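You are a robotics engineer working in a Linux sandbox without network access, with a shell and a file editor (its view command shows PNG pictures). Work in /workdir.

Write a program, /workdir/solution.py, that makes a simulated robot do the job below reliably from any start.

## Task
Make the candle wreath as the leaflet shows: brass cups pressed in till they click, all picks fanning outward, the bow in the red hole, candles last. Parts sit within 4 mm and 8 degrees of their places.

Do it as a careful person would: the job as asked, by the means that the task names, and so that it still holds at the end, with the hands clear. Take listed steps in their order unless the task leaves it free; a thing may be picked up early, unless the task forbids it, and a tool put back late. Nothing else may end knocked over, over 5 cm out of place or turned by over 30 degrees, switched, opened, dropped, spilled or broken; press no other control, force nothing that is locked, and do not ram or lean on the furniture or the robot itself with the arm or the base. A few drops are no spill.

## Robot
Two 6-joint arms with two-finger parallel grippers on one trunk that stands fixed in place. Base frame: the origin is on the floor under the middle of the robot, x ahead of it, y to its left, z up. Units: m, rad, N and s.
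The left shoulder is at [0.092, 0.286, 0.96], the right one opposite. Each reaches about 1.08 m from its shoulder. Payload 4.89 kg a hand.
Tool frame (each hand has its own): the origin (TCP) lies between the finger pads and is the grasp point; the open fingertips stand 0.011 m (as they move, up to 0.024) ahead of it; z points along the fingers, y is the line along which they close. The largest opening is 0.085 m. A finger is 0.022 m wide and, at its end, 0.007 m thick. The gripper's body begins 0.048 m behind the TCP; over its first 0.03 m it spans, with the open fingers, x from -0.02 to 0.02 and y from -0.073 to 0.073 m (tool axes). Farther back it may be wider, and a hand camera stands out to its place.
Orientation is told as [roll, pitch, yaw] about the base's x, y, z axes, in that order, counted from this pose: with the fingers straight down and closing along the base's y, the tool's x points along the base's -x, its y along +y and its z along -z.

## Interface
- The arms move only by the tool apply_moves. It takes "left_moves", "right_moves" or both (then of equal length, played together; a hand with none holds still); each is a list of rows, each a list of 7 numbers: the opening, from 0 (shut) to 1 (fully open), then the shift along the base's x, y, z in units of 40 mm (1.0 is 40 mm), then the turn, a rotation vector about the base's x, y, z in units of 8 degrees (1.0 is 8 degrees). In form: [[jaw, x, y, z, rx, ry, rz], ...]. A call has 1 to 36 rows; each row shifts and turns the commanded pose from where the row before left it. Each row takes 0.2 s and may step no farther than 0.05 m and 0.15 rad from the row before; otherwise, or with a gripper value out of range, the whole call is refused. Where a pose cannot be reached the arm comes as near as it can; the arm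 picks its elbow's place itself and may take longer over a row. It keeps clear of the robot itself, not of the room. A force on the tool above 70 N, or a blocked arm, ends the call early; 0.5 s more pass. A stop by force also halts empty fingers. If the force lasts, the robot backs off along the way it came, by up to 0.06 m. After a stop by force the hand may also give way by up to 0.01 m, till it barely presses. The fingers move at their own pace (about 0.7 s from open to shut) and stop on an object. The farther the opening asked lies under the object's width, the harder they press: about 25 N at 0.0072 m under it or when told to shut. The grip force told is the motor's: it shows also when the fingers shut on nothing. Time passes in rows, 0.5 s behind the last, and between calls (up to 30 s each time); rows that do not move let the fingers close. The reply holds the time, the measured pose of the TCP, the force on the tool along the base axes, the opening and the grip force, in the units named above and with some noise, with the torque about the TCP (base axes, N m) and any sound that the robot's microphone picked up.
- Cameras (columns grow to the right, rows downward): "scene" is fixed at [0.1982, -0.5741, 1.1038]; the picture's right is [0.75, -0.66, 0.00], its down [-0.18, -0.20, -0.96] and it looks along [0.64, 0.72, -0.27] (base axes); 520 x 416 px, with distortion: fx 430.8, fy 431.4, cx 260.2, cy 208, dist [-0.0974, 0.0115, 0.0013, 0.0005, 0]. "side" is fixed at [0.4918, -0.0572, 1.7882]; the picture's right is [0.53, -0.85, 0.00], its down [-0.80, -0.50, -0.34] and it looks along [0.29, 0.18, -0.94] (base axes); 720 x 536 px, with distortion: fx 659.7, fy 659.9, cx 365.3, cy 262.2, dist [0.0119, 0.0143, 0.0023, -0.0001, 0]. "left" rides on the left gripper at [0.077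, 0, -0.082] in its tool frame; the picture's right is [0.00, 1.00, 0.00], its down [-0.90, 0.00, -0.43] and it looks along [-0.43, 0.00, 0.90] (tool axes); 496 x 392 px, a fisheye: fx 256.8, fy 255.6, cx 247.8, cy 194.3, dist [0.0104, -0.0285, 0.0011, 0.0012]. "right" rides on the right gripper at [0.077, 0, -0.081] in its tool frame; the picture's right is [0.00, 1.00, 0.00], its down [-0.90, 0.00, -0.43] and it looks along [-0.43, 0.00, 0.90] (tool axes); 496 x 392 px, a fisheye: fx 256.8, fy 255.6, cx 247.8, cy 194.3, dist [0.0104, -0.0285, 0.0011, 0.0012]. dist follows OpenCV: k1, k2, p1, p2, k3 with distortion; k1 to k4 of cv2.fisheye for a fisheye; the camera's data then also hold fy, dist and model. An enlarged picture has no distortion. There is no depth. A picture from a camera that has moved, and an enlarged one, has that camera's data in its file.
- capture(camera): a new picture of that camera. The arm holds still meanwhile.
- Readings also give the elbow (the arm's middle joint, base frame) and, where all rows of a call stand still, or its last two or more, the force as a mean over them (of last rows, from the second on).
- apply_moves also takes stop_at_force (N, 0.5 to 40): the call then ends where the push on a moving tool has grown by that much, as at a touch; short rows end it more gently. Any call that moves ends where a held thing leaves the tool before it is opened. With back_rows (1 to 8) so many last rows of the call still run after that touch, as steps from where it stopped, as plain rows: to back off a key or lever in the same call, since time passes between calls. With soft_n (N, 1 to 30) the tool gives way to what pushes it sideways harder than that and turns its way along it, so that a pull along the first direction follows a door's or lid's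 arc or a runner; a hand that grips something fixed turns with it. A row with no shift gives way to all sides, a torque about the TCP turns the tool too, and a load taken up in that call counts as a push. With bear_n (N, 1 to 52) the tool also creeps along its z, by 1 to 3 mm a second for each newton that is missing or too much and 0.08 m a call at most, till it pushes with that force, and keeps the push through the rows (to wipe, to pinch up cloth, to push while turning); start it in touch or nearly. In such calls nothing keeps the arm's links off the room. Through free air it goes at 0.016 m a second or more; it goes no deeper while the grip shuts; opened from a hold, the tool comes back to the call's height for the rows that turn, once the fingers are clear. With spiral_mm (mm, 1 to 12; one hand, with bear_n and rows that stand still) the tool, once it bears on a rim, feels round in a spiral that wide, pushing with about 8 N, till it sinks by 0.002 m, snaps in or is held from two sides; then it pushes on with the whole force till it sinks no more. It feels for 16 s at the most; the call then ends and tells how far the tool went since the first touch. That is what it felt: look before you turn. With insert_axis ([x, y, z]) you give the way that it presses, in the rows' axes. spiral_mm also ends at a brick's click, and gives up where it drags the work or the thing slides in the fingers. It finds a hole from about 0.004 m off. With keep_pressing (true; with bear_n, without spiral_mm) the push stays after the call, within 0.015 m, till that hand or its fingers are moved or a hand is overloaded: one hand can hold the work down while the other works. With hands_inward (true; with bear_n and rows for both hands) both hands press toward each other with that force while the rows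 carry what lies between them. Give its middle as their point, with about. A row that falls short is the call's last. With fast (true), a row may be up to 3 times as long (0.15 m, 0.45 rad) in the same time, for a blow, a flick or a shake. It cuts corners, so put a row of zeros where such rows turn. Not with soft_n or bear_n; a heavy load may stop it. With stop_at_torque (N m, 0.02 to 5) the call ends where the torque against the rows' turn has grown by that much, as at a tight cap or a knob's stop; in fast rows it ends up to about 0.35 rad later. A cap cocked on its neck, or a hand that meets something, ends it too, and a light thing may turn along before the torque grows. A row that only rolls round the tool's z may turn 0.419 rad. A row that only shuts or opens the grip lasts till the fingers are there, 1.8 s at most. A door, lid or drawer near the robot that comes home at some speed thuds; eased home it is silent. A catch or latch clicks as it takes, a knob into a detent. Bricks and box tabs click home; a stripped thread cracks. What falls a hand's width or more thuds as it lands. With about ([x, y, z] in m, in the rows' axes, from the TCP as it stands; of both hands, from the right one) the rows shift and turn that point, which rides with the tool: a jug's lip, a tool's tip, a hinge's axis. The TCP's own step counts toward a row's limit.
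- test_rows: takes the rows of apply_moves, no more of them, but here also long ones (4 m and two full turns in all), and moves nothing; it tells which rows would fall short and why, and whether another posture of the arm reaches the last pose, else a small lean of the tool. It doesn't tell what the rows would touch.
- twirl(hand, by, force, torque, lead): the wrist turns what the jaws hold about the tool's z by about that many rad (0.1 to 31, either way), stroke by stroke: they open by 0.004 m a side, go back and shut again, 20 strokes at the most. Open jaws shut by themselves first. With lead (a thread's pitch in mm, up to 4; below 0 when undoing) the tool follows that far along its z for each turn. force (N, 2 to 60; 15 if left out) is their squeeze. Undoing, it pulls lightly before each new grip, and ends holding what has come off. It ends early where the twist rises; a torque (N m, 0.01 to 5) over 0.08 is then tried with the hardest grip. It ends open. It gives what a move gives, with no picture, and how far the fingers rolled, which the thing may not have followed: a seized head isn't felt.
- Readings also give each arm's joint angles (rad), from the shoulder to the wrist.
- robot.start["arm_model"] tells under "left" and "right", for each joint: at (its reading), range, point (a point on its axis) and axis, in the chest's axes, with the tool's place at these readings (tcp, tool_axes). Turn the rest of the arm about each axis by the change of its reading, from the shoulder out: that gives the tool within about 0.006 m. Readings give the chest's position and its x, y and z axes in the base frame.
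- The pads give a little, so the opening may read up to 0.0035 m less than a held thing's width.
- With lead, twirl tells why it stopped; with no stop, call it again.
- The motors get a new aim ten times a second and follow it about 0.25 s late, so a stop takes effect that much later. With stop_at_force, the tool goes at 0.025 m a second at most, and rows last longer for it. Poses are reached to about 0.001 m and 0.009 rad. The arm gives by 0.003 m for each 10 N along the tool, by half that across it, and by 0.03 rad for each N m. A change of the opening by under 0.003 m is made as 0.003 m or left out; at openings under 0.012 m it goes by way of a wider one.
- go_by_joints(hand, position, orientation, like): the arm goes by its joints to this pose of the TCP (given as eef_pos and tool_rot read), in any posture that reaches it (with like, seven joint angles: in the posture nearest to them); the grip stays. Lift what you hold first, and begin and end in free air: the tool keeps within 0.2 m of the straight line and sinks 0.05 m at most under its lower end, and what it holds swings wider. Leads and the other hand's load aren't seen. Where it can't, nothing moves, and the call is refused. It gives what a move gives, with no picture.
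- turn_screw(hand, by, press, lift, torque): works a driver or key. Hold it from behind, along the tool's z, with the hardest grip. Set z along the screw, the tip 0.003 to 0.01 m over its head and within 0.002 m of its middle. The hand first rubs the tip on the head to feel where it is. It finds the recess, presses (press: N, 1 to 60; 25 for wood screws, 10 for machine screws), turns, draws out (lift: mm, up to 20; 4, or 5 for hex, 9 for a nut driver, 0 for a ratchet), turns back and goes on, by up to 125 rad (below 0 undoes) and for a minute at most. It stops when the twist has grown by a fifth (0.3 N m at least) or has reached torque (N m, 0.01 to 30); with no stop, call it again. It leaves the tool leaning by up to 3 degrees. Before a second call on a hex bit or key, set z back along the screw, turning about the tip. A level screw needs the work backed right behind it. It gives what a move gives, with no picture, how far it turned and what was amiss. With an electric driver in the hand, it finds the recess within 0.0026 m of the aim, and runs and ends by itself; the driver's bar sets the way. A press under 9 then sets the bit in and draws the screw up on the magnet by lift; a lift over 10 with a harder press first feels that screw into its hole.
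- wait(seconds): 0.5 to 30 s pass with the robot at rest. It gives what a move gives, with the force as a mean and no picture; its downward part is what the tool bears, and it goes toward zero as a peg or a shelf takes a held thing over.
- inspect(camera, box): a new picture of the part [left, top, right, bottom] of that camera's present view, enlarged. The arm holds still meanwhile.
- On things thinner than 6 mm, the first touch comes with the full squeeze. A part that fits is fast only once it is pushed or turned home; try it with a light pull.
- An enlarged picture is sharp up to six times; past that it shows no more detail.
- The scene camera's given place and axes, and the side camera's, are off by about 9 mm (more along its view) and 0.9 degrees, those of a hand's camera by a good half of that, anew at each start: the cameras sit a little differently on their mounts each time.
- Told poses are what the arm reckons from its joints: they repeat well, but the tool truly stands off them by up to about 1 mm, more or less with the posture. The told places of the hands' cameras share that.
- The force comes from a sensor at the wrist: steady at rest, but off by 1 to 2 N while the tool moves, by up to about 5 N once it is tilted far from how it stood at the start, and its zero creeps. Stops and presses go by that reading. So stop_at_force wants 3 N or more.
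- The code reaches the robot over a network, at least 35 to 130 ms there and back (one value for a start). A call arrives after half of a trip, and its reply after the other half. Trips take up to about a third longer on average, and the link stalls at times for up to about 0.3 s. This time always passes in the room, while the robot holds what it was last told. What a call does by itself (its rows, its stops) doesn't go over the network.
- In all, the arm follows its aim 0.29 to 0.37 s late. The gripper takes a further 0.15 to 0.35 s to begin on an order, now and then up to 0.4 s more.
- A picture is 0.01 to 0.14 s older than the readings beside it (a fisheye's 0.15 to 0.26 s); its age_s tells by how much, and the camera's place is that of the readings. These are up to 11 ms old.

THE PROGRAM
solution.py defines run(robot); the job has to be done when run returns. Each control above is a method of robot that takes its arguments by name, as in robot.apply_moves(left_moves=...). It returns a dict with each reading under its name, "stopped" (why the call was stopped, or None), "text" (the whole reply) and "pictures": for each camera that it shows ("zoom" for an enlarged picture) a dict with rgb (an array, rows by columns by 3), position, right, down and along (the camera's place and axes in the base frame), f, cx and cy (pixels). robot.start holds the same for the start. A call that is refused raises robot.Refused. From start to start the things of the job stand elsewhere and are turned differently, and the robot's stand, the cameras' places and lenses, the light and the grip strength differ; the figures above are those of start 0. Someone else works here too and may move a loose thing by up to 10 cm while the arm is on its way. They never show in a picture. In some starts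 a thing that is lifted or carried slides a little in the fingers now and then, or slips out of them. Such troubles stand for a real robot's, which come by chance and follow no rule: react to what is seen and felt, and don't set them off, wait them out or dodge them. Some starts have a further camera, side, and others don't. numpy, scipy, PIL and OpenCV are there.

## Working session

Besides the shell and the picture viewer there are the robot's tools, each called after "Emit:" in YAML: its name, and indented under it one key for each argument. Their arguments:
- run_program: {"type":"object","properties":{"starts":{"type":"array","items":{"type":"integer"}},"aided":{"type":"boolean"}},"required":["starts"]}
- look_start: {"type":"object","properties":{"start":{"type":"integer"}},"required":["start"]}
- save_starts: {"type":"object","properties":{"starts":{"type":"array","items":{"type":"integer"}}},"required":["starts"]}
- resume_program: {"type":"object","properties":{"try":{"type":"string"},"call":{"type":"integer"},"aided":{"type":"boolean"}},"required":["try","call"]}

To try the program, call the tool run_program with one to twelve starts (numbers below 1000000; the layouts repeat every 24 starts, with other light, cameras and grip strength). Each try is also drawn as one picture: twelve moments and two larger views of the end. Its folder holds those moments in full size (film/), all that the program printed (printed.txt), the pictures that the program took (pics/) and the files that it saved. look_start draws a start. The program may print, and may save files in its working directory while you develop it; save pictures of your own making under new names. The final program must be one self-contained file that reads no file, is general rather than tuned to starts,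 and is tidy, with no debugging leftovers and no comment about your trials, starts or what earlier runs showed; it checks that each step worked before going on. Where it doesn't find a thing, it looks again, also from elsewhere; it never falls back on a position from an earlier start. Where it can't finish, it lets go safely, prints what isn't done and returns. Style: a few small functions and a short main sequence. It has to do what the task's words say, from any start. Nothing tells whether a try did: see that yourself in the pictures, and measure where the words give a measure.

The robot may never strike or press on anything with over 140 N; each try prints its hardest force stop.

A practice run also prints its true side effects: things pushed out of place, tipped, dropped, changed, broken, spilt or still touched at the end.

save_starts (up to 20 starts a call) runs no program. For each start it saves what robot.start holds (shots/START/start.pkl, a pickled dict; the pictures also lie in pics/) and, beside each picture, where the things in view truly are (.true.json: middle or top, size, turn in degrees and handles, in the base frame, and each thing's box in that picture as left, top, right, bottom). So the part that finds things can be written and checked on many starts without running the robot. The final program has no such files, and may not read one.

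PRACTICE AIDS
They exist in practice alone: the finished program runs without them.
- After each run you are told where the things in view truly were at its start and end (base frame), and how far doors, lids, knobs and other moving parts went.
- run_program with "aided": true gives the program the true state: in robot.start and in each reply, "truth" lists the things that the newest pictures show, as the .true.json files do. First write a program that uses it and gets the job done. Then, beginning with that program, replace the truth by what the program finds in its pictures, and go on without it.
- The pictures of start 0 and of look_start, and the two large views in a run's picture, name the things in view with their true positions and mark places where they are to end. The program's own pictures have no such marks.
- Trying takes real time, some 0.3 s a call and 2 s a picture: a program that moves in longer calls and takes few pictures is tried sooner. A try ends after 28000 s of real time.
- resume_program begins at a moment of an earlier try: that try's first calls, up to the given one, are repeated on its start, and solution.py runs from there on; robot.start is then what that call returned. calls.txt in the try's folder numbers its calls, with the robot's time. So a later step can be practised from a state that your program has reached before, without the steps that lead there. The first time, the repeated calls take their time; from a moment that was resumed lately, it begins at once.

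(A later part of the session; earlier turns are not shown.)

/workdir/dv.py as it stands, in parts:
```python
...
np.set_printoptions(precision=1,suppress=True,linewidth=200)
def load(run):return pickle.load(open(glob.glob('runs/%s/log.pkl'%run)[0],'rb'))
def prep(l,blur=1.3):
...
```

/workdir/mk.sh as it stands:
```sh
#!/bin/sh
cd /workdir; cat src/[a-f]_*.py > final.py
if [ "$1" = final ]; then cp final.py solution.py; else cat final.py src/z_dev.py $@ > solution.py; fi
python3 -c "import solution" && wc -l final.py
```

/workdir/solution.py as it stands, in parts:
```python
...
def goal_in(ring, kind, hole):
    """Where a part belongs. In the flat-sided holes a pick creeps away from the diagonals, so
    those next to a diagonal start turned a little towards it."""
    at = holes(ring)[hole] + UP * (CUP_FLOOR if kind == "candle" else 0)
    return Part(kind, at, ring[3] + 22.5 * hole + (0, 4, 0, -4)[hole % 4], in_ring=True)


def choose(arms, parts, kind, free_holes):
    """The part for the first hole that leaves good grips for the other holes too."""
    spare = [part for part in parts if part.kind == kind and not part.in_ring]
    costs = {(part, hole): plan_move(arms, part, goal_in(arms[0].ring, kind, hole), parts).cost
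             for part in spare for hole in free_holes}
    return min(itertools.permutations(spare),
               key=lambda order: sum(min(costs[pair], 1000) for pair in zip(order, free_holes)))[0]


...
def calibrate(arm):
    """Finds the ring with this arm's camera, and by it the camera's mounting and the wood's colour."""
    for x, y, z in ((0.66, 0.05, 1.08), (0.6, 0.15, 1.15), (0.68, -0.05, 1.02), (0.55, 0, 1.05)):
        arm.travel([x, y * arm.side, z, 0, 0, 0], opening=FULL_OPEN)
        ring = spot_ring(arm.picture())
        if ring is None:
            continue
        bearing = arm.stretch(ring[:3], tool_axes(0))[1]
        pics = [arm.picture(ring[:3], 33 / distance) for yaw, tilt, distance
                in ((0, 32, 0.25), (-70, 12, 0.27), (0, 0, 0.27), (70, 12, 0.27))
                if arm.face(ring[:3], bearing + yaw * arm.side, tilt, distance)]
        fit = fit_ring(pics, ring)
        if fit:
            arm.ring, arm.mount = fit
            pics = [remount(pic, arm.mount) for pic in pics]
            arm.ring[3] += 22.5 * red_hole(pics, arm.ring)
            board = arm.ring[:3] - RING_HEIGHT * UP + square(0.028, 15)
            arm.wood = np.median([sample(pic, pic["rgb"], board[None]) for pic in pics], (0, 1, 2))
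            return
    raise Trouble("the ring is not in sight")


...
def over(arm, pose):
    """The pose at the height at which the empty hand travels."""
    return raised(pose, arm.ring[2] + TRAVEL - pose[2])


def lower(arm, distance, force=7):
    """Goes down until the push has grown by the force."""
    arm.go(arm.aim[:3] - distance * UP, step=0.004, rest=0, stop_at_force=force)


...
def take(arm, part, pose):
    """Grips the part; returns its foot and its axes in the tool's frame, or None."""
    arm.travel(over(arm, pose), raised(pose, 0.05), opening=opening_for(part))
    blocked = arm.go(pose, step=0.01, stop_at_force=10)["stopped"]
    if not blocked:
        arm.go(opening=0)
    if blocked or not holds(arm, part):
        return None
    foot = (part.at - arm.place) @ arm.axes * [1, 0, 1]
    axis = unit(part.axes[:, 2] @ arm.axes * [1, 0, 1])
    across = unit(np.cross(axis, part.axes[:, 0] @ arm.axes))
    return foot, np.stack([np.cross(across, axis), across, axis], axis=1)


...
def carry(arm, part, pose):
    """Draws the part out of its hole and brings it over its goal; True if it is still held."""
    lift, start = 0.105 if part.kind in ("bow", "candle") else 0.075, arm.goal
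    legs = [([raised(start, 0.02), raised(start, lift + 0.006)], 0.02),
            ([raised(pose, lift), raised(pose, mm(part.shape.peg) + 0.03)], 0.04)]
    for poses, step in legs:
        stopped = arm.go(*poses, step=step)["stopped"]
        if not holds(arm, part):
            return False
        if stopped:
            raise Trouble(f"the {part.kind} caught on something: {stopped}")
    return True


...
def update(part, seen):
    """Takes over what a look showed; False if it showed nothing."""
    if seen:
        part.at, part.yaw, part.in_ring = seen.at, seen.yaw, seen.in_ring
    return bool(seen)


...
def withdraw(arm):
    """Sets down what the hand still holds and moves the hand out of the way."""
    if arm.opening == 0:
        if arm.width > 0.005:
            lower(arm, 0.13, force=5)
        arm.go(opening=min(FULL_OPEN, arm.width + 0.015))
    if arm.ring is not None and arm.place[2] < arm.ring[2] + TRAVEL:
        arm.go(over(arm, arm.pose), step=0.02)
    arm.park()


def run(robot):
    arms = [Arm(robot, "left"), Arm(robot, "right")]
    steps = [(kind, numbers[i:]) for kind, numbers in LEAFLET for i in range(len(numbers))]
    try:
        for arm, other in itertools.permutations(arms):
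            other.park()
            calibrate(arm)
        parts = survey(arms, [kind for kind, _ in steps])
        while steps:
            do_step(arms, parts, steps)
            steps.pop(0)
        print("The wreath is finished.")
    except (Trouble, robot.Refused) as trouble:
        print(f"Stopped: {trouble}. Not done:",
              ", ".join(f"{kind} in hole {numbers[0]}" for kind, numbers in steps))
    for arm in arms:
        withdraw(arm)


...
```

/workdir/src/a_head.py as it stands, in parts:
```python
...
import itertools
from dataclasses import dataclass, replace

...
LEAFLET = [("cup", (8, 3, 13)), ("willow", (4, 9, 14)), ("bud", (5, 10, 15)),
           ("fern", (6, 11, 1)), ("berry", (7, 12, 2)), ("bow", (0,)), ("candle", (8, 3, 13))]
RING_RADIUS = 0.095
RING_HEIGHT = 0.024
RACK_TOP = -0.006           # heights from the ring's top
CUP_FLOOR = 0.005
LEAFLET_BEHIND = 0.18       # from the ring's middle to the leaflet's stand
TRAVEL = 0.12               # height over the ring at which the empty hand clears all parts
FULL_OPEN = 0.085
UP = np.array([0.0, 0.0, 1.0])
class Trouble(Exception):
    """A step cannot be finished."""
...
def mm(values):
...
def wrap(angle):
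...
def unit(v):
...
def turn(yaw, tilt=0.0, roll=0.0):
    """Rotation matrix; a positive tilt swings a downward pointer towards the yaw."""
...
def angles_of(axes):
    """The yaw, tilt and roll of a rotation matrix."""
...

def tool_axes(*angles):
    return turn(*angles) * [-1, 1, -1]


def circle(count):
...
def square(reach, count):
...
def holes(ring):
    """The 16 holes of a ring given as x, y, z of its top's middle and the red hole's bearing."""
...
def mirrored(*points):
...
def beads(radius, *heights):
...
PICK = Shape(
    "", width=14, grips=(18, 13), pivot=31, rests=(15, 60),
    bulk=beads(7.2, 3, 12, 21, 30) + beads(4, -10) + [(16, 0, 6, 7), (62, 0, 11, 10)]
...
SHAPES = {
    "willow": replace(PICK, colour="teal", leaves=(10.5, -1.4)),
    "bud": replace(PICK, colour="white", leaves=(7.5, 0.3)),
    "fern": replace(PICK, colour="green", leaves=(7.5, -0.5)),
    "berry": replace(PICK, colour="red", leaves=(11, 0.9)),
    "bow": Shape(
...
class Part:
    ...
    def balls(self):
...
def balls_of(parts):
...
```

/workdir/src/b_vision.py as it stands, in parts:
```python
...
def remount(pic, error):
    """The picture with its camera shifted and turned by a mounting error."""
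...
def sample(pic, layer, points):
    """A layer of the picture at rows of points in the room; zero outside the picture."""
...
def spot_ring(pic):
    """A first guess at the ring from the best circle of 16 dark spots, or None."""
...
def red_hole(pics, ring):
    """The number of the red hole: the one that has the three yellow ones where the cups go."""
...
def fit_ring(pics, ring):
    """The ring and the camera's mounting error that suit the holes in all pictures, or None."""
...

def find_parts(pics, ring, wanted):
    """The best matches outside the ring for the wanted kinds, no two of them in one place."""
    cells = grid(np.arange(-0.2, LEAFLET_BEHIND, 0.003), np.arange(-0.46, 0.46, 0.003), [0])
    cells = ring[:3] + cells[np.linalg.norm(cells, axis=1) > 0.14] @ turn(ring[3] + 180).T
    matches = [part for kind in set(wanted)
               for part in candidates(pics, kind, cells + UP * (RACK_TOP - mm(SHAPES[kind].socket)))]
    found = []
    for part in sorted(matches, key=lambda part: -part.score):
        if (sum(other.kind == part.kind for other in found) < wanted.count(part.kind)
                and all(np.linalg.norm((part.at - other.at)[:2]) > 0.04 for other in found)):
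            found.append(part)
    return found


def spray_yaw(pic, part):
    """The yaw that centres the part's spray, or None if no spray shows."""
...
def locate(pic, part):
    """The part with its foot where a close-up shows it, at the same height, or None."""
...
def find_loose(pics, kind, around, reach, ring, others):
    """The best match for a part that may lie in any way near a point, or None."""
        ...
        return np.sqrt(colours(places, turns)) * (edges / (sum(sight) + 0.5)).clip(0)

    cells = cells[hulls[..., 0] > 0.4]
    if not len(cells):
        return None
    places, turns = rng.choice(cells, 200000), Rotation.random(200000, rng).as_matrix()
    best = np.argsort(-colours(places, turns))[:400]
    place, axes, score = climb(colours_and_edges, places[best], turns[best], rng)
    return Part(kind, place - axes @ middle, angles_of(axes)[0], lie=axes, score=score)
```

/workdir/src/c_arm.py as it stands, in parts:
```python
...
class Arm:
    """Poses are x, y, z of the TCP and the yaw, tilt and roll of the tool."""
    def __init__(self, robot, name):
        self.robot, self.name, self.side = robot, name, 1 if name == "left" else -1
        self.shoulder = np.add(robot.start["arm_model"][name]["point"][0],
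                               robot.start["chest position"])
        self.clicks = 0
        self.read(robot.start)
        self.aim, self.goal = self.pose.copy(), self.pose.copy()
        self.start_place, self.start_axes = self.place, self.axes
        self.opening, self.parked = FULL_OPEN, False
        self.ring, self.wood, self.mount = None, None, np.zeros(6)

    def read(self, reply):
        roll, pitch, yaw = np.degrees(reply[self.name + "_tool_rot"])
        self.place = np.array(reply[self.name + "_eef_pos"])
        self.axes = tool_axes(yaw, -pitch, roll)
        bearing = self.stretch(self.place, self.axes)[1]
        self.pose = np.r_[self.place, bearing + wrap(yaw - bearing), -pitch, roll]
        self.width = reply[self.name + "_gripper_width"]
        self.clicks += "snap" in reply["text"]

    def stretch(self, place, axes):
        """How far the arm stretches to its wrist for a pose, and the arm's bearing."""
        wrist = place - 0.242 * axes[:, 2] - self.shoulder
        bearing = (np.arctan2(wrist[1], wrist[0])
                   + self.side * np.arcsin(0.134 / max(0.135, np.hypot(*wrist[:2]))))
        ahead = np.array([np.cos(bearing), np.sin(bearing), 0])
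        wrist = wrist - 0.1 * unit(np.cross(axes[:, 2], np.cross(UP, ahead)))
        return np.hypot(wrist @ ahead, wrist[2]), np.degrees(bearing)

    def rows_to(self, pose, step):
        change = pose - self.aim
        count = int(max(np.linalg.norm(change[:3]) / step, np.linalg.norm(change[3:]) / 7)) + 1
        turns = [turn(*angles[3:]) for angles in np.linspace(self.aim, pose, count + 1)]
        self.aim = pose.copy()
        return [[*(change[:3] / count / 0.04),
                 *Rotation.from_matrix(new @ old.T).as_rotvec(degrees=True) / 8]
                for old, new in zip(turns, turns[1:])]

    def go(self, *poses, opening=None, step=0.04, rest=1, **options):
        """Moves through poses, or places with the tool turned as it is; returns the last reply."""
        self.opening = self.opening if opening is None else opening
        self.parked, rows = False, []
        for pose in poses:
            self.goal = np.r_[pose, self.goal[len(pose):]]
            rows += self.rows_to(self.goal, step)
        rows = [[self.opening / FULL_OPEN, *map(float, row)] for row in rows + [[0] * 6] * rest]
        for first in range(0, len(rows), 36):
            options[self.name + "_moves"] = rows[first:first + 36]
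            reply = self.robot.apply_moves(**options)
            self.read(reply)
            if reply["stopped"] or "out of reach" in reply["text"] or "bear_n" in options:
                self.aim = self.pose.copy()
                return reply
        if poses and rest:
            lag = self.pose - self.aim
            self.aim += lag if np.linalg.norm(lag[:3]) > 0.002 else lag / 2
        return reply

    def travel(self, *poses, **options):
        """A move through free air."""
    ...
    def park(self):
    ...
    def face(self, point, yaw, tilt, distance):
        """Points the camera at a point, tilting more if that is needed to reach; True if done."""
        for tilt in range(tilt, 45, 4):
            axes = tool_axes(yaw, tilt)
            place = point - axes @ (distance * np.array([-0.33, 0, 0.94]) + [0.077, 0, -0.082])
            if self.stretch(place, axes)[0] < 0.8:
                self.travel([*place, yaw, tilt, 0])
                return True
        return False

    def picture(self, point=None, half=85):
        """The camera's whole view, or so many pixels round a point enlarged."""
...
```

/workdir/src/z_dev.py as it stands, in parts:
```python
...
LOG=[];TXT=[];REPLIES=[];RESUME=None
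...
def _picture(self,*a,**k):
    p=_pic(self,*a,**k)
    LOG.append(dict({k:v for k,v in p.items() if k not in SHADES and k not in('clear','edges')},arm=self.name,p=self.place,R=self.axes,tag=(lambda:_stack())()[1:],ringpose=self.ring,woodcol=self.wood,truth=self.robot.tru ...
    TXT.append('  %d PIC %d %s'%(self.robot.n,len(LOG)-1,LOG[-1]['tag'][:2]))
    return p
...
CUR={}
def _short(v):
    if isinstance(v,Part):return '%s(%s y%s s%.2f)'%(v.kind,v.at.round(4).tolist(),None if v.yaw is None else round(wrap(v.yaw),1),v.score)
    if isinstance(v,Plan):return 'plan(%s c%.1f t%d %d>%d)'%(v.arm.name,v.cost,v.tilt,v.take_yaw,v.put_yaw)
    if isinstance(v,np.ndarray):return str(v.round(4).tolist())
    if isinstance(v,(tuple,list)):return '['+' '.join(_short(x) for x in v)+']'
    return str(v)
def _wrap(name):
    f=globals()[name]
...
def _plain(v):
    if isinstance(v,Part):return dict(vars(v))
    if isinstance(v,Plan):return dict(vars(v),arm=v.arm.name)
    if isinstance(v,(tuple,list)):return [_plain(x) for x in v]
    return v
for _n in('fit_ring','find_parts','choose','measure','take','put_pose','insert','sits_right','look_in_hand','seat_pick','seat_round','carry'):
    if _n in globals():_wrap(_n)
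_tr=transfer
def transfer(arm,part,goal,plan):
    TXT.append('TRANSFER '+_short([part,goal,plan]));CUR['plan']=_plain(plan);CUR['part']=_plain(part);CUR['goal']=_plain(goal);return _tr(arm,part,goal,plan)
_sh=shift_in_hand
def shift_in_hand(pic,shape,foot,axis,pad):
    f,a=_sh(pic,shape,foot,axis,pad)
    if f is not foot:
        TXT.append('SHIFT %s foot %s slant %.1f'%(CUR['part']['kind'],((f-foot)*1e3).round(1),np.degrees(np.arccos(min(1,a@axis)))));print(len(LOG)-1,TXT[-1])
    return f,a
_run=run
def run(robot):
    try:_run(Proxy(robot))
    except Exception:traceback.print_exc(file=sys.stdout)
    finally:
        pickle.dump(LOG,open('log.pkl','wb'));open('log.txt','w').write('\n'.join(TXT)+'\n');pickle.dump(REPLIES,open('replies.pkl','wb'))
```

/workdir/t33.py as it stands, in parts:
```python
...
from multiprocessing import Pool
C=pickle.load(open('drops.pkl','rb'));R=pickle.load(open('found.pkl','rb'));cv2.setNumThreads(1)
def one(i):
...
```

```bash
cd /workdir && python3 - <<'EOF'
s=open('src/b_vision.py').read()
s=s.replace('''    return Part(kind, place - axes @ middle, angles_of(axes)[0], lie=axes, score=score)
''','''    if not shape.spray:
        axes = turn(np.degrees(np.arctan2(axes[1, 2], axes[0, 2])), -slant_of(axes))
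    return Part(kind, place - axes @ middle, angles_of(axes)[0], lie=axes, score=score)
''')
open('src/b_vision.py','w').write(s)
s=open('src/a_head.py').read()
s=s.replace('''def tool_axes(*angles):''','''def slant_of(axes):
    return np.degrees(np.arccos(axes[2, 2].clip(-1, 1)))


def tool_axes(*angles):''').replace("rests=(15, 60)","rests=(12, 35, 60)")
open('src/a_head.py','w').write(s)
s=open('src/c_arm.py').read()
a=s.index("    def read(self, reply):");b=s.index("    def rows_to")
s=s[:a]+'''    def read(self, reply):
        roll, pitch, yaw = np.degrees(reply[self.name + "_tool_rot"])
        self.place = np.array(reply[self.name + "_eef_pos"])
        self.axes = tool_axes(yaw, -pitch, roll)
        self.pose = self.pose_of(self.place, self.axes)
        self.width = reply[self.name + "_gripper_width"]
        self.clicks += "snap" in reply["text"]

    def bearing(self, place, axes=tool_axes(0)):
        """The way the arm points to reach a pose."""
        x, y, _ = place - 0.242 * axes[:, 2] - self.shoulder
        return np.degrees(np.arctan2(y, x) + self.side * np.arcsin(min(1, 0.134 / np.hypot(x, y))))

    def forearm_end(self, place, axes):
        """Where the forearm ends at a pose, the axis of the joint there, and the arm's stretch."""
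        ahead, left, _ = turn(round(self.bearing(place, axes))).T
        end = place - 0.242 * axes[:, 2] - 0.1 * unit(np.cross(axes[:, 2], left))
        return end, self.side * left, np.hypot(*np.array([ahead, UP]) @ (end - self.shoulder))

    def pose_of(self, place, axes):
        yaw, tilt, roll = angles_of(axes * [-1, 1, -1])
        bearing = self.bearing(place, axes)
        return np.r_[place, bearing + wrap(yaw - bearing), tilt, roll]

'''+s[b:]
s=s.replace("                self.aim = self.pose.copy()\n                return reply","                self.aim, self.goal = self.pose.copy(), self.pose.copy()\n                return reply")
s=s.replace("            if self.stretch(place, axes)[0] < 0.8:","            place[2] = max(place[2], point[2] + 0.11, TRAVEL + 0.025 + self.level)\n            if self.forearm_end(place, axes)[2] < 0.8:")
s=s.replace("            place[2] = max(place[2], point[2] + 0.11, TRAVEL + 0.025 + self.level)\n","            if self.ring is not None:\n                place[2] = max(place[2], self.ring[2] + TRAVEL + 0.02)\n")
open('src/c_arm.py','w').write(s)
EOF
cat > src/d_plan.py <<'EOF'
# ---------------------------------------------------------------- choosing a grip

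@dataclass
class Bench:
    arms: list
    parts: list = ()
    racks: list = ()        # balls

    @property
    def ring(self):
        return self.arms[0].ring

    def others(self, part):
        return [other for other in self.parts if other is not part]

    def obstacles(self, part):
        """Balls for all that the hand has to keep off while it handles the part."""
        ring = np.c_[self.ring[:3] + RING_RADIUS * circle(32) - 0.02 * UP, np.full(32, 0.02)]
        return np.vstack([ring, *self.racks, balls_of(self.others(part))])

    def clear_for(self, arm):
        self.arms[arm is self.arms[0]].park()


def rack_balls(parts, level):
    """Balls along the racks, which join the parts that stand close together."""
    return [(*place, level + RACK_TOP - 0.012, 0.012)
            for one, other in itertools.combinations_with_replacement(parts, 2)
            if np.linalg.norm((one.at - other.at)[:2]) < 0.086
            for place in np.linspace(one.at[:2], other.at[:2], 1 if one is other else 6)]


def opening_for(part):
    return (part.shape.width + 13) / 1000


@functools.cache
def hand_balls(opening):
    """Balls for the fingers, the gripper's body, the camera and the wrist, in the tool's frame."""
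    finger = [(0, 24), (7, 24), (13, 15), (15, 0), (17, -12), (20, -25), (31, -25)]
    points = mirrored(*[(x, 500 * opening + y, z) for x in (-11, 0, 11) for y, z in finger])
    points += [(x, y, -48) for x in (-20, 20) for y in (-70, -35, 0, 35, 70)]
    points += [(77 + 0.9 * a + 0.43 * back, y, -82 + 0.43 * a - 0.9 * back)
               for a in (-24, 0, 24) for y in (-24, 0, 24) for back in (-3, 28)]
    return mm([(*point, 0) for point in points] + beads(40, -115, -160, -205) + beads(55, -250))


def clearance(places, radii, obstacles):
    """The least gap between balls that come down from above and the obstacles."""
    beside = cdist(places[:, :2], obstacles[:, :2]) - obstacles[:, 3]
    above = places[:, 2:] - obstacles[:, 2] - obstacles[:, 3]
    gaps = np.hypot(beside.clip(0), above.clip(0)) + np.maximum(beside, above).clip(max=0)
    return (gaps.min(axis=1) - radii).min()


def pose_cost(arm, pose, part, obstacles):
    """Grows as a pose at a part nears the arm's limits or obstacles; over 100 if it meets them."""
    place, (yaw, tilt, roll) = pose[:3], pose[3:]
    if abs(tilt) > 60 or abs(roll) > 16:
        return np.inf
    axes, hand = tool_axes(yaw, tilt, roll), hand_balls(opening_for(part))
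    twist, stretch = yaw - arm.bearing(place, axes), arm.forearm_end(place + 0.08 * UP, axes)[2]
    end, joint, _ = arm.forearm_end(place, axes)
    places = np.vstack([place + hand[:, :3] @ axes.T, end + np.outer([0, 0.06, 0.12], joint)])
    radii, own = np.r_[hand[:, 3], [0.055] * 3], part.balls
    floor = min(arm.ring[2] - RING_HEIGHT, (own[:, 2] - own[:, 3]).min() + 0.002)
    if stretch > 0.805 or abs(twist) > 160 or (places[:, 2] - radii).min() < floor + 0.001:
        return np.inf
    own = own[np.array(part.shape.bulk)[:, 0] > 0]
    gap = min(clearance(places, radii, np.vstack([obstacles, own])),
              arm.ring[0] + LEAFLET_BEHIND + 0.02 - (places[:, 0] + radii / 2).max())
    return (60 * max(0, stretch - 0.76) + (max(0, 0.008 - gap) / 0.004) ** 2 + 100 * (gap < 0)
            + (twist / 160) ** 2 + 12 * max(0, -arm.side * place[1]) + ((tilt - 10) / 30) ** 2)


def grips(part, into_ring):
    """The tool's place and axes for each way to grip the part, with a cost for odd ones.
    On its way into the ring a pick's peg has to be in sight and the bow's knot square."""
    shape, yaws, tilts = part.shape, range(0, 360, 15), (0, 10, 15, 20, 25, 30, 35)
    if part.loose:
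        tilts = range(0, 56, 5) if into_ring and shape.spray else range(-120, 121, 10)
    if into_ring and shape.spray:
        yaws = [180] if part.kind == "bow" else range(-60, 61, 10)
    heights, lifts = (shape.grips, (0, 3, 6, 9, 12)) if part.loose else (shape.grips[:1], [0])
    for yaw, tilt, height, lift in itertools.product(yaws, tilts, heights, lifts):
        tool = tool_axes(yaw, tilt)
        pads = [-5 if part.kind == "bow" else 0, 0, height + abs(tool[2]) @ [11, 0, 12]]
        odd = np.sin(np.radians(yaw)) ** 2 * bool(shape.spray) + lift / 3
        yield part.point(pads - 12 * tool[:, 2]) + mm(lift) * UP, part.axes @ tool, odd


def grasp_of(part, place, axes):
    """The part's foot and axes in the frame of a tool whose pads have squared it."""
    axis = unit(part.axes[:, 2] @ axes * [1, 0, 1])
    across = unit(np.cross(axis, part.axes[:, 0] @ axes))
    return (part.at - place) @ axes * [1, 0, 1], np.c_[np.cross(across, axis), across, axis]


def put_pose(arm, grasp, goal):
    """The tool's pose that has the held part at its goal."""
    axes = goal.axes @ grasp[1].T
    return arm.pose_of(goal.at - axes @ grasp[0], axes)


def best_put(arm, grasp, goals, obstacles, yaw):
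    """The cost of the goal that suits a grasp best, coming from a yaw of the tool, and the goal."""
    def cost(goal):
        pose = put_pose(arm, grasp, goal)
        detour = 20 + slant_of(goal.axes) / 5 if goal.hole is None else 0
        return pose_cost(arm, pose, goal, obstacles) + ((pose[3] - yaw) / 120) ** 2 + detour
    return min(zip(map(cost, goals), goals), key=lambda pair: pair[0])


def seat_of(ring, kind, hole):
    return holes(ring)[hole] + UP * (CUP_FLOOR if kind == "candle" else 0)


def goals_in(ring, kind, hole):
    """Where a part belongs. In the flat-sided holes a pick creeps away from the diagonals, so
    those next to a diagonal start turned a little towards it."""
    outward = ring[3] + 22.5 * hole + (0, 4, 0, -4)[hole % 4]
    return [Part(kind, seat_of(ring, kind, hole), yaw, hole, turn(yaw))
            for yaw in ([outward] if SHAPES[kind].spray else range(0, 360, 20))]


def resting_places(ring, kind):
    """Ways to set a part down on the board inside the ring."""
    places = []
    for yaw, slant in itertools.product(range(0, 360, 40), SHAPES[kind].rests):
        part = Part(kind, np.zeros(3), yaw, lie=turn(yaw, -slant))
        x, y, z, radius = part.balls.T
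        at = ring[:3] - [x.mean(), y.mean(), RING_HEIGHT + (z - radius).min()]
        places += [replace(part, at=at + shift) for shift in (0, *(0.025 * circle(4)))]
    return places


@dataclass
class Plan:
    cost: float
    arm: Arm
    pose: np.ndarray = None
    goal: Part = None


def plan_move(bench, arms, part, hole, shake=0):
    """The arm and the grip that bring a part to its hole, or else to a resting place from which
    it can be gripped better. Shake brings other grips forward after one has failed."""
    obstacles, rng = bench.obstacles(part), np.random.default_rng(shake)
    best = Plan(np.inf, min(arms, key=lambda arm: -arm.side * part.at[1]))
    for into_ring, arm in itertools.product((True, False), arms):
        if not into_ring and best.cost < 20:
            break
        goals = (goals_in(arm.ring, part.kind, hole) if into_ring
                 else resting_places(arm.ring, part.kind))
        takes = []
        for place, axes, odd in grips(part, into_ring):
            if axes[2, 2] < -0.5 and abs(axes[2, 1]) < 0.28:
                pose = arm.pose_of(place, axes)
                cost = pose_cost(arm, pose, part, obstacles) + odd + shake * rng.random()
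                takes.append((cost, pose, grasp_of(part, place, axes)))
        for cost, pose, grasp in sorted(takes, key=lambda take: take[0])[:150]:
            if cost + (0 if into_ring else 20) < best.cost:
                put_cost, goal = best_put(arm, grasp, goals, obstacles, pose[3])
                best = min(best, Plan(cost + put_cost, arm, pose, goal), key=lambda plan: plan.cost)
    return best


def choose(bench, kind, free_holes):
    """The part for the first hole that leaves good grips for the other holes too."""
    spare = [part for part in bench.parts if part.kind == kind and part.hole is None]
    costs = {(part, hole): min(plan_move(bench, bench.arms, part, hole).cost, 1000)
             for part in spare for hole in free_holes}
    return min(itertools.permutations(spare),
               key=lambda order: sum(costs[pair] for pair in zip(order, free_holes)))[0]


EOF
cat > src/e_act.py <<'EOF'
# ---------------------------------------------------------------- looking round

def sight_ring(arm, hover):
    """The ring and the camera's mounting error as seen from round the ring, and the pictures."""
    arm.travel([*hover, 0, 0, 0], opening=FULL_OPEN)
    ring = spot_ring(arm.picture())
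    ring = arm.ring if ring is None else ring
    if ring is None:
        return None, []
    pics = [arm.picture(ring[:3], 33 / distance) for yaw, tilt, distance
            in ((0, 32, 0.25), (-70, 12, 0.27), (0, 0, 0.27), (70, 12, 0.27))
            if arm.face(ring[:3], arm.bearing(ring[:3]) + yaw * arm.side, tilt, distance)]
    return fit_ring(pics, ring), pics


def calibrate(arm):
    """Finds the ring, and by it the camera's mounting and the colour of the board's wood."""
    for x, y, z in ((0.66, 0.05, 1.08), (0.6, 0.15, 1.15), (0.68, -0.05, 1.02), (0.55, 0, 1.05)):
        fit, pics = sight_ring(arm, [x, y * arm.side, z])
        if fit:
            arm.ring, arm.mount = fit
            pics = [remount(pic, arm.mount) for pic in pics]
            arm.ring[3] += 22.5 * red_hole(pics, arm.ring)
            board = arm.ring[:3] - RING_HEIGHT * UP + square(0.028, 15)
            arm.wood = np.median([sample(pic, pic["rgb"], board[None]) for pic in pics], (0, 1, 2))
            return
    raise Trouble("the ring is not in sight")


def follow_ring(bench):
    """Looks whether the ring has been pushed, and if so takes over its new place."""
    bench.clear_for(bench.arms[0])
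    fit, _ = sight_ring(bench.arms[0], bench.ring[:3] + [-0.14, 0, 0.31])
    if fit and np.linalg.norm((fit[0] - bench.ring)[:2]) > 0.003:
        x, y, _, bearing = fit[0] - bench.ring
        for arm in bench.arms:
            arm.ring += [x, y, 0, wrap(16 * bearing) / 16]
        for part in bench.parts:
            if part.hole is not None:
                part.at = seat_of(bench.ring, part.kind, part.hole)


def rack_views(arm, yaw):
    """Pictures of the racks on this arm's side of the ring."""
    pics = [arm.picture() for x, y, tilt in ((0, 0.2, 0), (0, 0.34, 0), (0.1, 0.3, 10),
                                             (-0.06, 0.27, -15))
            if arm.face(arm.ring[:3] + [x, y * arm.side, 0], yaw * arm.side, tilt, 0.3)]
    arm.park()
    return pics


def survey(bench, wanted):
    """Finds the wanted parts in their racks, and searches the board for any that are not there."""
    for yaw in (0, 35):
        for arm in bench.arms:
            arm.park()
        pics = [pic for arm in bench.arms for pic in rack_views(arm, yaw)]
        bench.parts = find_parts(pics, bench.ring, wanted)
        if len(bench.parts) == len(wanted):
            break
    bench.racks = rack_balls(bench.parts, bench.ring[2])
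    for kind in (Counter(wanted) - Counter(part.kind for part in bench.parts)).elements():
        bench.parts.append(search(bench, Part(kind, bench.ring[:3])))


def look_round(bench, arm, part, point, close):
    """The best match for a loose part in views from all sides of a point, or None."""
    bench.clear_for(arm)
    point = np.r_[point[:2], arm.ring[2] - 0.01]
    arm.opening = FULL_OPEN
    pics = [arm.picture(point if close else None) for yaw, tilt
            in ((-130, 5), (-65, 15), (0, -10), (0, 25), (65, 15), (130, 5))
            if arm.face(point, arm.bearing(point) + yaw, tilt, 0.25)]
    found = len(pics) > 2 and find_loose(pics, part.kind, point, 0.07 if close else 0.16,
                                         arm.ring, bench.others(part))
    return found if found and found.score > (0.22 if close else 0.18) else None


def search(bench, part):
    """Finds a part that is not where it was: first near that place, then all over the board."""
    best = None
    for point in (part.at, *(bench.ring[:3] + [0, y, 0] for y in (0, 0.27, -0.27))):
        found = look_round(bench, bench.arms[int(point[1] < 0)], part, point, close=False)
        if found and (best is None or found.score > best.score):
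            best = found
        if best and best.score > 0.24:
            break
    if best is None:
        raise Trouble(f"the {part.kind} is nowhere in sight")
    return best


def close_up(arm, part):
    return arm.picture(part.point([15 if part.shape.spray else 0, 0, part.shape.grips[0]]))


def measure(arm, part):
    """A part in a hole as it truly stands, seen from the hand's place or other sides; or None."""
    part = replace(part, at=np.r_[part.at[:2], arm.ring[2] + RACK_TOP - mm(part.shape.socket)
                                  if part.hole is None else seat_of(arm.ring, part.kind, 0)[2]])
    pic, bearing = close_up(arm, part), arm.bearing(part.at)
    seen = None if part.kind == "bow" else locate(pic, part)
    beside = sorted(wrap(part.yaw + np.array([90, -90, 0, 45, -45]) - bearing), key=abs)
    for yaw in [yaw for yaw in beside if abs(yaw) < 120][:3]:
        if seen is None and arm.face(part.at + 0.02 * UP, bearing + yaw, 15, 0.25):
            seen = locate(close_up(arm, part), part)
    if seen and seen.shape.spray:
        seen.yaw = spray_yaw(pic, seen)
    return seen if seen and seen.yaw is not None else None


def look_at(bench, plan, part):
    """The part as the plan's arm sees it from close by, or None."""
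    if part.loose or plan.pose is None:
        return look_round(bench, plan.arm, part, part.balls[:, :3].mean(axis=0), close=True)
    bench.clear_for(plan.arm)
    plan.arm.travel(over(plan.arm, plan.pose), opening=opening_for(part))
    return measure(plan.arm, part)


def update(part, seen):
    """Takes over what a look showed; False if it showed nothing."""
    if seen:
        vars(part).update(vars(seen))
    return bool(seen)


# ---------------------------------------------------------------- moving a part

def raised(pose, height):
    return np.r_[pose[:3] + height * UP, pose[3:]]


def over(arm, pose):
    """The pose at the height at which the empty hand travels."""
    lowest = (hand_balls(FULL_OPEN)[:, :3] @ tool_axes(*pose[3:])[2]).min()
    return raised(pose, arm.ring[2] + TRAVEL - lowest - pose[2])


def lower(arm, distance, force=7):
    """Goes down until the push has grown by the force."""
    arm.go(arm.aim[:3] - distance * UP, step=0.004, rest=0, stop_at_force=force)


def holds(arm, part):
    return abs(arm.width - mm(part.shape.width)) < 0.0045


def let_go(arm, part):
    arm.go(opening=opening_for(part))
    arm.travel(raised(arm.place, 0.04), over(arm, arm.goal), step=0.02)


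def take(arm, part, pose):
    """Grips the part; returns its foot and its axes in the tool's frame, or None."""
    arm.travel(over(arm, pose), raised(pose, 0.05), opening=opening_for(part))
    if arm.go(pose, step=0.01, stop_at_force=8)["stopped"]:
        if arm.place[2] > pose[2] + 0.005:
            return None
        arm.go(raised(arm.place, 0.001))
    arm.go(opening=0)
    return grasp_of(part, arm.place, arm.axes) if holds(arm, part) else None


def carry(arm, part, pose, obstacles):
    """Lifts the part over all that is on its way and brings it over a pose; True if still held."""
    start, way = arm.goal, np.linspace(arm.place[:2], pose[:2], 20)
    near = obstacles[cdist(obstacles[:, :2], way).min(axis=1) < 0.075]
    top = max((near[:, 2] + near[:, 3]).max(initial=0), arm.ring[2] + 0.03)
    height = top + mm(part.shape.pivot + 45)
    legs = [([raised(start, 0.02), raised(start, max(0.02, height - start[2]))], 0.02),
            ([raised(pose, height - pose[2]), raised(pose, mm(part.shape.peg + 30))], 0.04)]
    for poses, step in legs:
        stopped = arm.go(*poses, step=step)["stopped"]
        if not holds(arm, part):
            return False
        if stopped:
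            raise Trouble(f"the {part.kind} caught on something: {stopped}")
    return True


def look_in_hand(arm, part, grasp):
    """The grasp as it is now."""
    pic = arm.picture(arm.place + 0.05 * arm.axes[:, 2] + 0.02 * arm.axes[:, 0], 120)
    foot, axes = shift_in_hand(pic, part.shape, arm.place + arm.axes @ grasp[0],
                               arm.axes @ grasp[1], arm.axes[:, 1])
    return (foot - arm.place) @ arm.axes, arm.axes.T @ axes


def seat(arm, part, level):
    """With the part lowered onto its hole, tells whether it is home, at this level of the TCP.
    A cup or a candle is felt in if need be, and a cup pressed until it clicks."""
    clicks = arm.clicks
    if not part.shape.spray and arm.place[2] > level + (0.008 if part.kind == "cup" else 0.004):
        arm.go(rest=2, bear_n=12, spiral_mm=4, insert_axis=[0, 0, -1])
    if part.kind != "cup":
        return arm.place[2] < level + 0.005
    for force in (22, 35):
        if arm.clicks == clicks and arm.place[2] < level + 0.009:
            lower(arm, 0.02, force)
    return arm.clicks > clicks


def insert(arm, part, grasp, goal, obstacles):
    """Lowers the held part into its hole, trying round it if it misses; True once it is home."""
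    depth = mm(part.shape.peg + part.shape.socket)
    for nudge in ((0, 0), (3, 0), (-3, 0), (0, 3), (0, -3), (6, 0), (-6, 0)):
        home = put_pose(arm, look_in_hand(arm, part, grasp), goal)
        if pose_cost(arm, home, goal, obstacles) > 110:
            break
        home[:3] += turn(home[3]) @ mm([*nudge, 0])
        arm.go(raised(home, depth + 0.025), raised(home, depth + 0.008), step=0.02)
        if holds(arm, part):
            lower(arm, depth + 0.014)
        if holds(arm, part) and seat(arm, part, home[2]):
            return True
        if not holds(arm, part):
            break
        arm.go(raised(arm.place, 0.015), step=0.01)
    return False


def set_down(arm, part, grasp, obstacles):
    """Brings the held part inside the ring and lowers it onto the board."""
    _, goal = best_put(arm, grasp, resting_places(arm.ring, part.kind), obstacles, arm.pose[3])
    if carry(arm, part, put_pose(arm, grasp, goal), obstacles):
        lower(arm, 0.08, force=6)


def transfer(bench, plan, part):
    """Carries the plan out and lets go. A part that did not reach its hole is noted as loose
    where the hand left it, unless that was at its old place."""
    arm, goal, obstacles = plan.arm, plan.goal, bench.obstacles(part)
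    grasp, home = take(arm, part, plan.pose), False
    if grasp and goal.hole is not None and carry(arm, part, put_pose(arm, grasp, goal), obstacles):
        home = insert(arm, part, grasp, goal, obstacles)
        if not home and holds(arm, part):
            grasp = look_in_hand(arm, part, grasp)
    if grasp and not home and holds(arm, part):
        set_down(arm, part, grasp, obstacles)
    if home:
        update(part, replace(goal, lie=None))
    elif np.linalg.norm((arm.place - plan.pose[:3])[:2]) > 0.01:
        update(part, Part(part.kind, arm.place, lie=np.eye(3)))
    let_go(arm, part)
    return home


def sits_right(part, ring, hole):
    off_yaw = abs(wrap(part.yaw - ring[3] - 22.5 * hole)) if part.shape.spray else 0
    return (part.hole == hole and off_yaw < 7
            and np.linalg.norm((part.at - holes(ring)[hole])[:2]) < 0.004)


def fit(bench, part, hole):
    """Works on a part until it is seen to sit right in its hole; True if it went astray."""
    astray = False
    for attempt in range(10):
        plan = plan_move(bench, bench.arms, part, hole, attempt // 2)
        arm, seen = plan.arm, update(part, look_at(bench, plan, part))
        if seen and not sits_right(part, arm.ring, hole):
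            plan = plan_move(bench, [arm], part, hole, attempt // 2)
            if plan.cost > 140:
                continue
            seen = (update(part, measure(arm, part)) if transfer(bench, plan, part)
                    else not part.loose)
        if not seen:
            astray = True
            follow_ring(bench)
            update(part, search(bench, part))
        elif sits_right(part, arm.ring, hole):
            return astray
    raise Trouble(f"the {part.kind} cannot be fitted")


def do_step(bench, kind, free_holes):
    """Fits a part; if it went astray, sets right what it may have knocked on the way."""
    if fit(bench, choose(bench, kind, free_holes), free_holes[0]):
        for part in [part for part in bench.parts if part.hole is not None and part.kind != "cup"]:
            fit(bench, part, part.hole)


def withdraw(arm):
    """Sets down what the hand still holds and moves the hand out of the way."""
    if arm.opening == 0:
        if arm.width > 0.005:
            lower(arm, 0.13, force=5)
        arm.go(opening=min(FULL_OPEN, arm.width + 0.015))
    if arm.ring is not None and arm.place[2] < over(arm, arm.pose)[2]:
        arm.go(over(arm, arm.pose), step=0.02)
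    arm.park()


def run(robot):
    bench = Bench([Arm(robot, "left"), Arm(robot, "right")])
    steps = [(kind, numbers[i:]) for kind, numbers in LEAFLET for i in range(len(numbers))]
    try:
        for arm in bench.arms:
            bench.clear_for(arm)
            calibrate(arm)
        survey(bench, [kind for kind, _ in steps])
        while steps:
            do_step(bench, *steps[0])
            steps.pop(0)
        print("The wreath is finished.")
    except (Trouble, robot.Refused) as trouble:
        print(f"Stopped: {trouble}. Not done:",
              ", ".join(f"{kind} in hole {numbers[0]}" for kind, numbers in steps))
    for arm in bench.arms:
        withdraw(arm)
EOF
sed -i 's/^from dataclasses/from collections import Counter\nfrom dataclasses/' src/a_head.py
python3 - <<'EOF'
s=open('/workdir/src/z_dev.py').read()
a=s.index("def _short");b=s.index("def _wrap")
s=s[:a]+'''def _short(v):
    if isinstance(v,Part):return '%s(%s y%s t%.0f h%s s%.2f)'%(v.kind,v.at.round(4).tolist(),None if v.yaw is None else round(wrap(v.yaw),1),slant_of(v.axes),v.hole,v.score)
    if isinstance(v,Plan):return 'plan(%s c%.1f %s -> %s)'%(v.arm.name,v.cost,_short(v.pose),_short(v.goal))
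    if isinstance(v,np.ndarray):return str(v.round(3).tolist())
    if isinstance(v,(tuple,list)):return '['+' '.join(_short(x) for x in v)+']'
    return str(v)
'''+s[b:]
s=s.replace("return dict(vars(v),arm=v.arm.name)","return dict(vars(v),arm=v.arm.name,goal=_plain(v.goal))")
s=s.replace("'measure','take','put_pose','insert','sits_right','look_in_hand','seat_pick','seat_round','carry'","'measure','take','insert','seat','find_loose','fit'")
a=s.index("_tr=transfer");b=s.index("_run=run")
s=s[:a]+'''_tr=transfer
def transfer(bench,plan,part):
    TXT.append('TRANSFER '+_short([part,plan]));CUR['plan']=_plain(plan);CUR['part']=_plain(part)
    if part.loose or part.hole is not None:print(plan.arm.robot.n,'again',part.kind,'t%.0f s%.2f c%.0f ->'%(slant_of(part.axes),part.score,plan.cost),plan.goal.hole)
    return _tr(bench,plan,part)
_sh=shift_in_hand
def shift_in_hand(pic,shape,foot,axes,pad):
    f,a=_sh(pic,shape,foot,axes,pad)
    if f is not foot:
        TXT.append('SHIFT %s %s %.0f'%(CUR['part']['kind'],((f-foot)*1e3).round(),slant_of(axes.T@a)));print(len(LOG)-1,TXT[-1])
    return f,a
_lr=look_round
def look_round(bench,arm,part,point,close):
    CUR['look']=dict(kind=part.kind,point=point,close=close,parts=_plain(bench.others(part)),id=arm.robot.n)
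    r=_lr(bench,arm,part,point,close);CUR.pop('look');return r
'''+s[b:]
open('/workdir/src/z_dev.py','w').write(s)
EOF
./mk.sh
cat > t35.py <<'EOF'
from dv import *
from types import SimpleNamespace as NS
st=pickle.load(open('runs/016_start4/replies.pkl','rb'))[0][1]
C=pickle.load(open('drops.pkl','rb'));R=pickle.load(open('found.pkl','rb'))
for i in eval(sys.argv[1]):
    c=C[i];k=c['kind'];arms=[Arm(NS(start=st),n) for n in('left','right')]
    for a in arms:a.ring=c['pics'][0]['ringpose']
    others=[Part(p['kind'],p['at'],p['yaw'],0 if p['in_ring'] else None) for p in c['parts']]
    f0=pickle.load(open('runs/%s/log.pkl'%c['run'],'rb'))[-1]['cur']['find_parts'] if i==0 or C[i-1]['run']!=c['run'] or 'f0' not in dir() else f0
    A=R[i][1]
    if not SHAPES[k].spray:A=turn(np.degrees(np.arctan2(A[1,2],A[0,2])),-slant_of(A))
    part=Part(k,R[i][0],lie=A);b=Bench(arms,others+[part],rack_balls([NS(at=p['at']) for p in f0],arms[0].ring[2]))
    hole=[h for h in dict(LEAFLET)[k] if k=='candle' or all(np.linalg.norm((o.at-holes(b.ring)[h])[:2])>.01 for o in others)][0]
    t=time.time();p=plan_move(b,arms,part,hole)
    print(i,k,'t%.0f'%slant_of(A),p.arm.name[0],'c%.1f'%p.cost,*((p.pose[3:].round(),p.goal.hole,round(slant_of(p.goal.axes)),put_pose(p.arm,grasp_of(part,p.pose[:3],tool_axes(*p.pose[3:])),p.goal)[3:].round()) if p.goal else ''),'%.0fs'%(time.time()-t),flush=True)
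EOF
python3 t35.py "[0,1,2,3,4,6,9,11,12,13,14,15,16,17,18,19,20,21,24,25,27,29,30,32,33,34,37,38]"
```

```text
1164 final.py
0 cup t42 l c1.7 [-57. -10.  10.] 3 0 [-45.  30.   0.] 0s
1 cup t8 l c0.6 [-0. 17.  4.] 3 0 [-30.  10.   0.] 2s
2 bud t17 l c1.1 [-5.  3. -5.] 10 0 [45. 20.  0.] 1s
3 fern t37 l c0.9 [ 36. -10. -15.] 11 0 [54. 25.  0.] 1s
4 berry t31 l c2.7 [69. -5. -8.] 7 0 [-46.  25.   0.] 1s
6 bow t88 r cinf 0s
9 cup t47 l c9.6 [143. -16.  11.] 8 0 [15. 30.  0.] 0s
11 willow t93 r c136.9 [ -7.  42. -15.] None 12 [-70. -43.  14.] 2s
12 willow t40 r c6.2 [135. -15.  -5.] 4 0 [-90.  25.   0.] 1s
13 fern t2 l c0.9 [89. 13. -1.] 11 0 [53. 15.  0.] 2s
14 fern t33 r c4.6 [-126.   -7.   -8.] 11 0 [63. 25.  0.] 1s
15 berry t30 l c1.8 [ 61.  -7. -14.] 12 0 [60. 20.  0.] 1s
16 bow t23 r c3.1 [93. 28. -1.] 0 0 [-0.  5.  0.] 0s
17 candle t1 r c0.3 [11. 20. -1.] 8 0 [10. 20.  0.] 1s
18 willow t33 l c2.1 [111.   4.  12.] 9 0 [56. 35.  0.] 1s
19 bud t5 r c4.9 [-32.  31.  -3.] 5 0 [-3. 35.  0.] 2s
20 bud t3 l c3.7 [138.  18.  -2.] 5 0 [-24.  20.   0.] 2s
21 bow t48 r c244.4 [-34.  -7.   8.] None 12 [-25.  42.  16.] 1s
24 candle t1 l c0.3 [-33.  20.  -1.] 8 0 [-25.  20.   0.] 1s
25 cup t48 r c2.0 [41. 26. 12.] 3 0 [ 65. -20.   0.] 1s
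27 willow t5 r c3.5 [-9. 22. -5.] 4 0 [-30.  25.   0.] 1s
29 willow t39 r c6.0 [139. -13.   9.] 4 0 [-80.  25.   0.] 1s
30 fern t109 r cinf 1s
32 berry t154 l cinf 1s
33 berry t37 r c3.9 [105.  -7.  -7.] 7 0 [-7. 30.  0.] 1s
34 berry t2 r c2.2 [-95.  18.   0.] 7 0 [-7. 20.  0.] 1s
37 candle t89 r c11.6 [112. -39.   0.] 8 0 [80. 50.  0.] 0s
38 candle t69 r c8.5 [119. -19.   0.] 8 0 [80. 50.  0.] 0s
```

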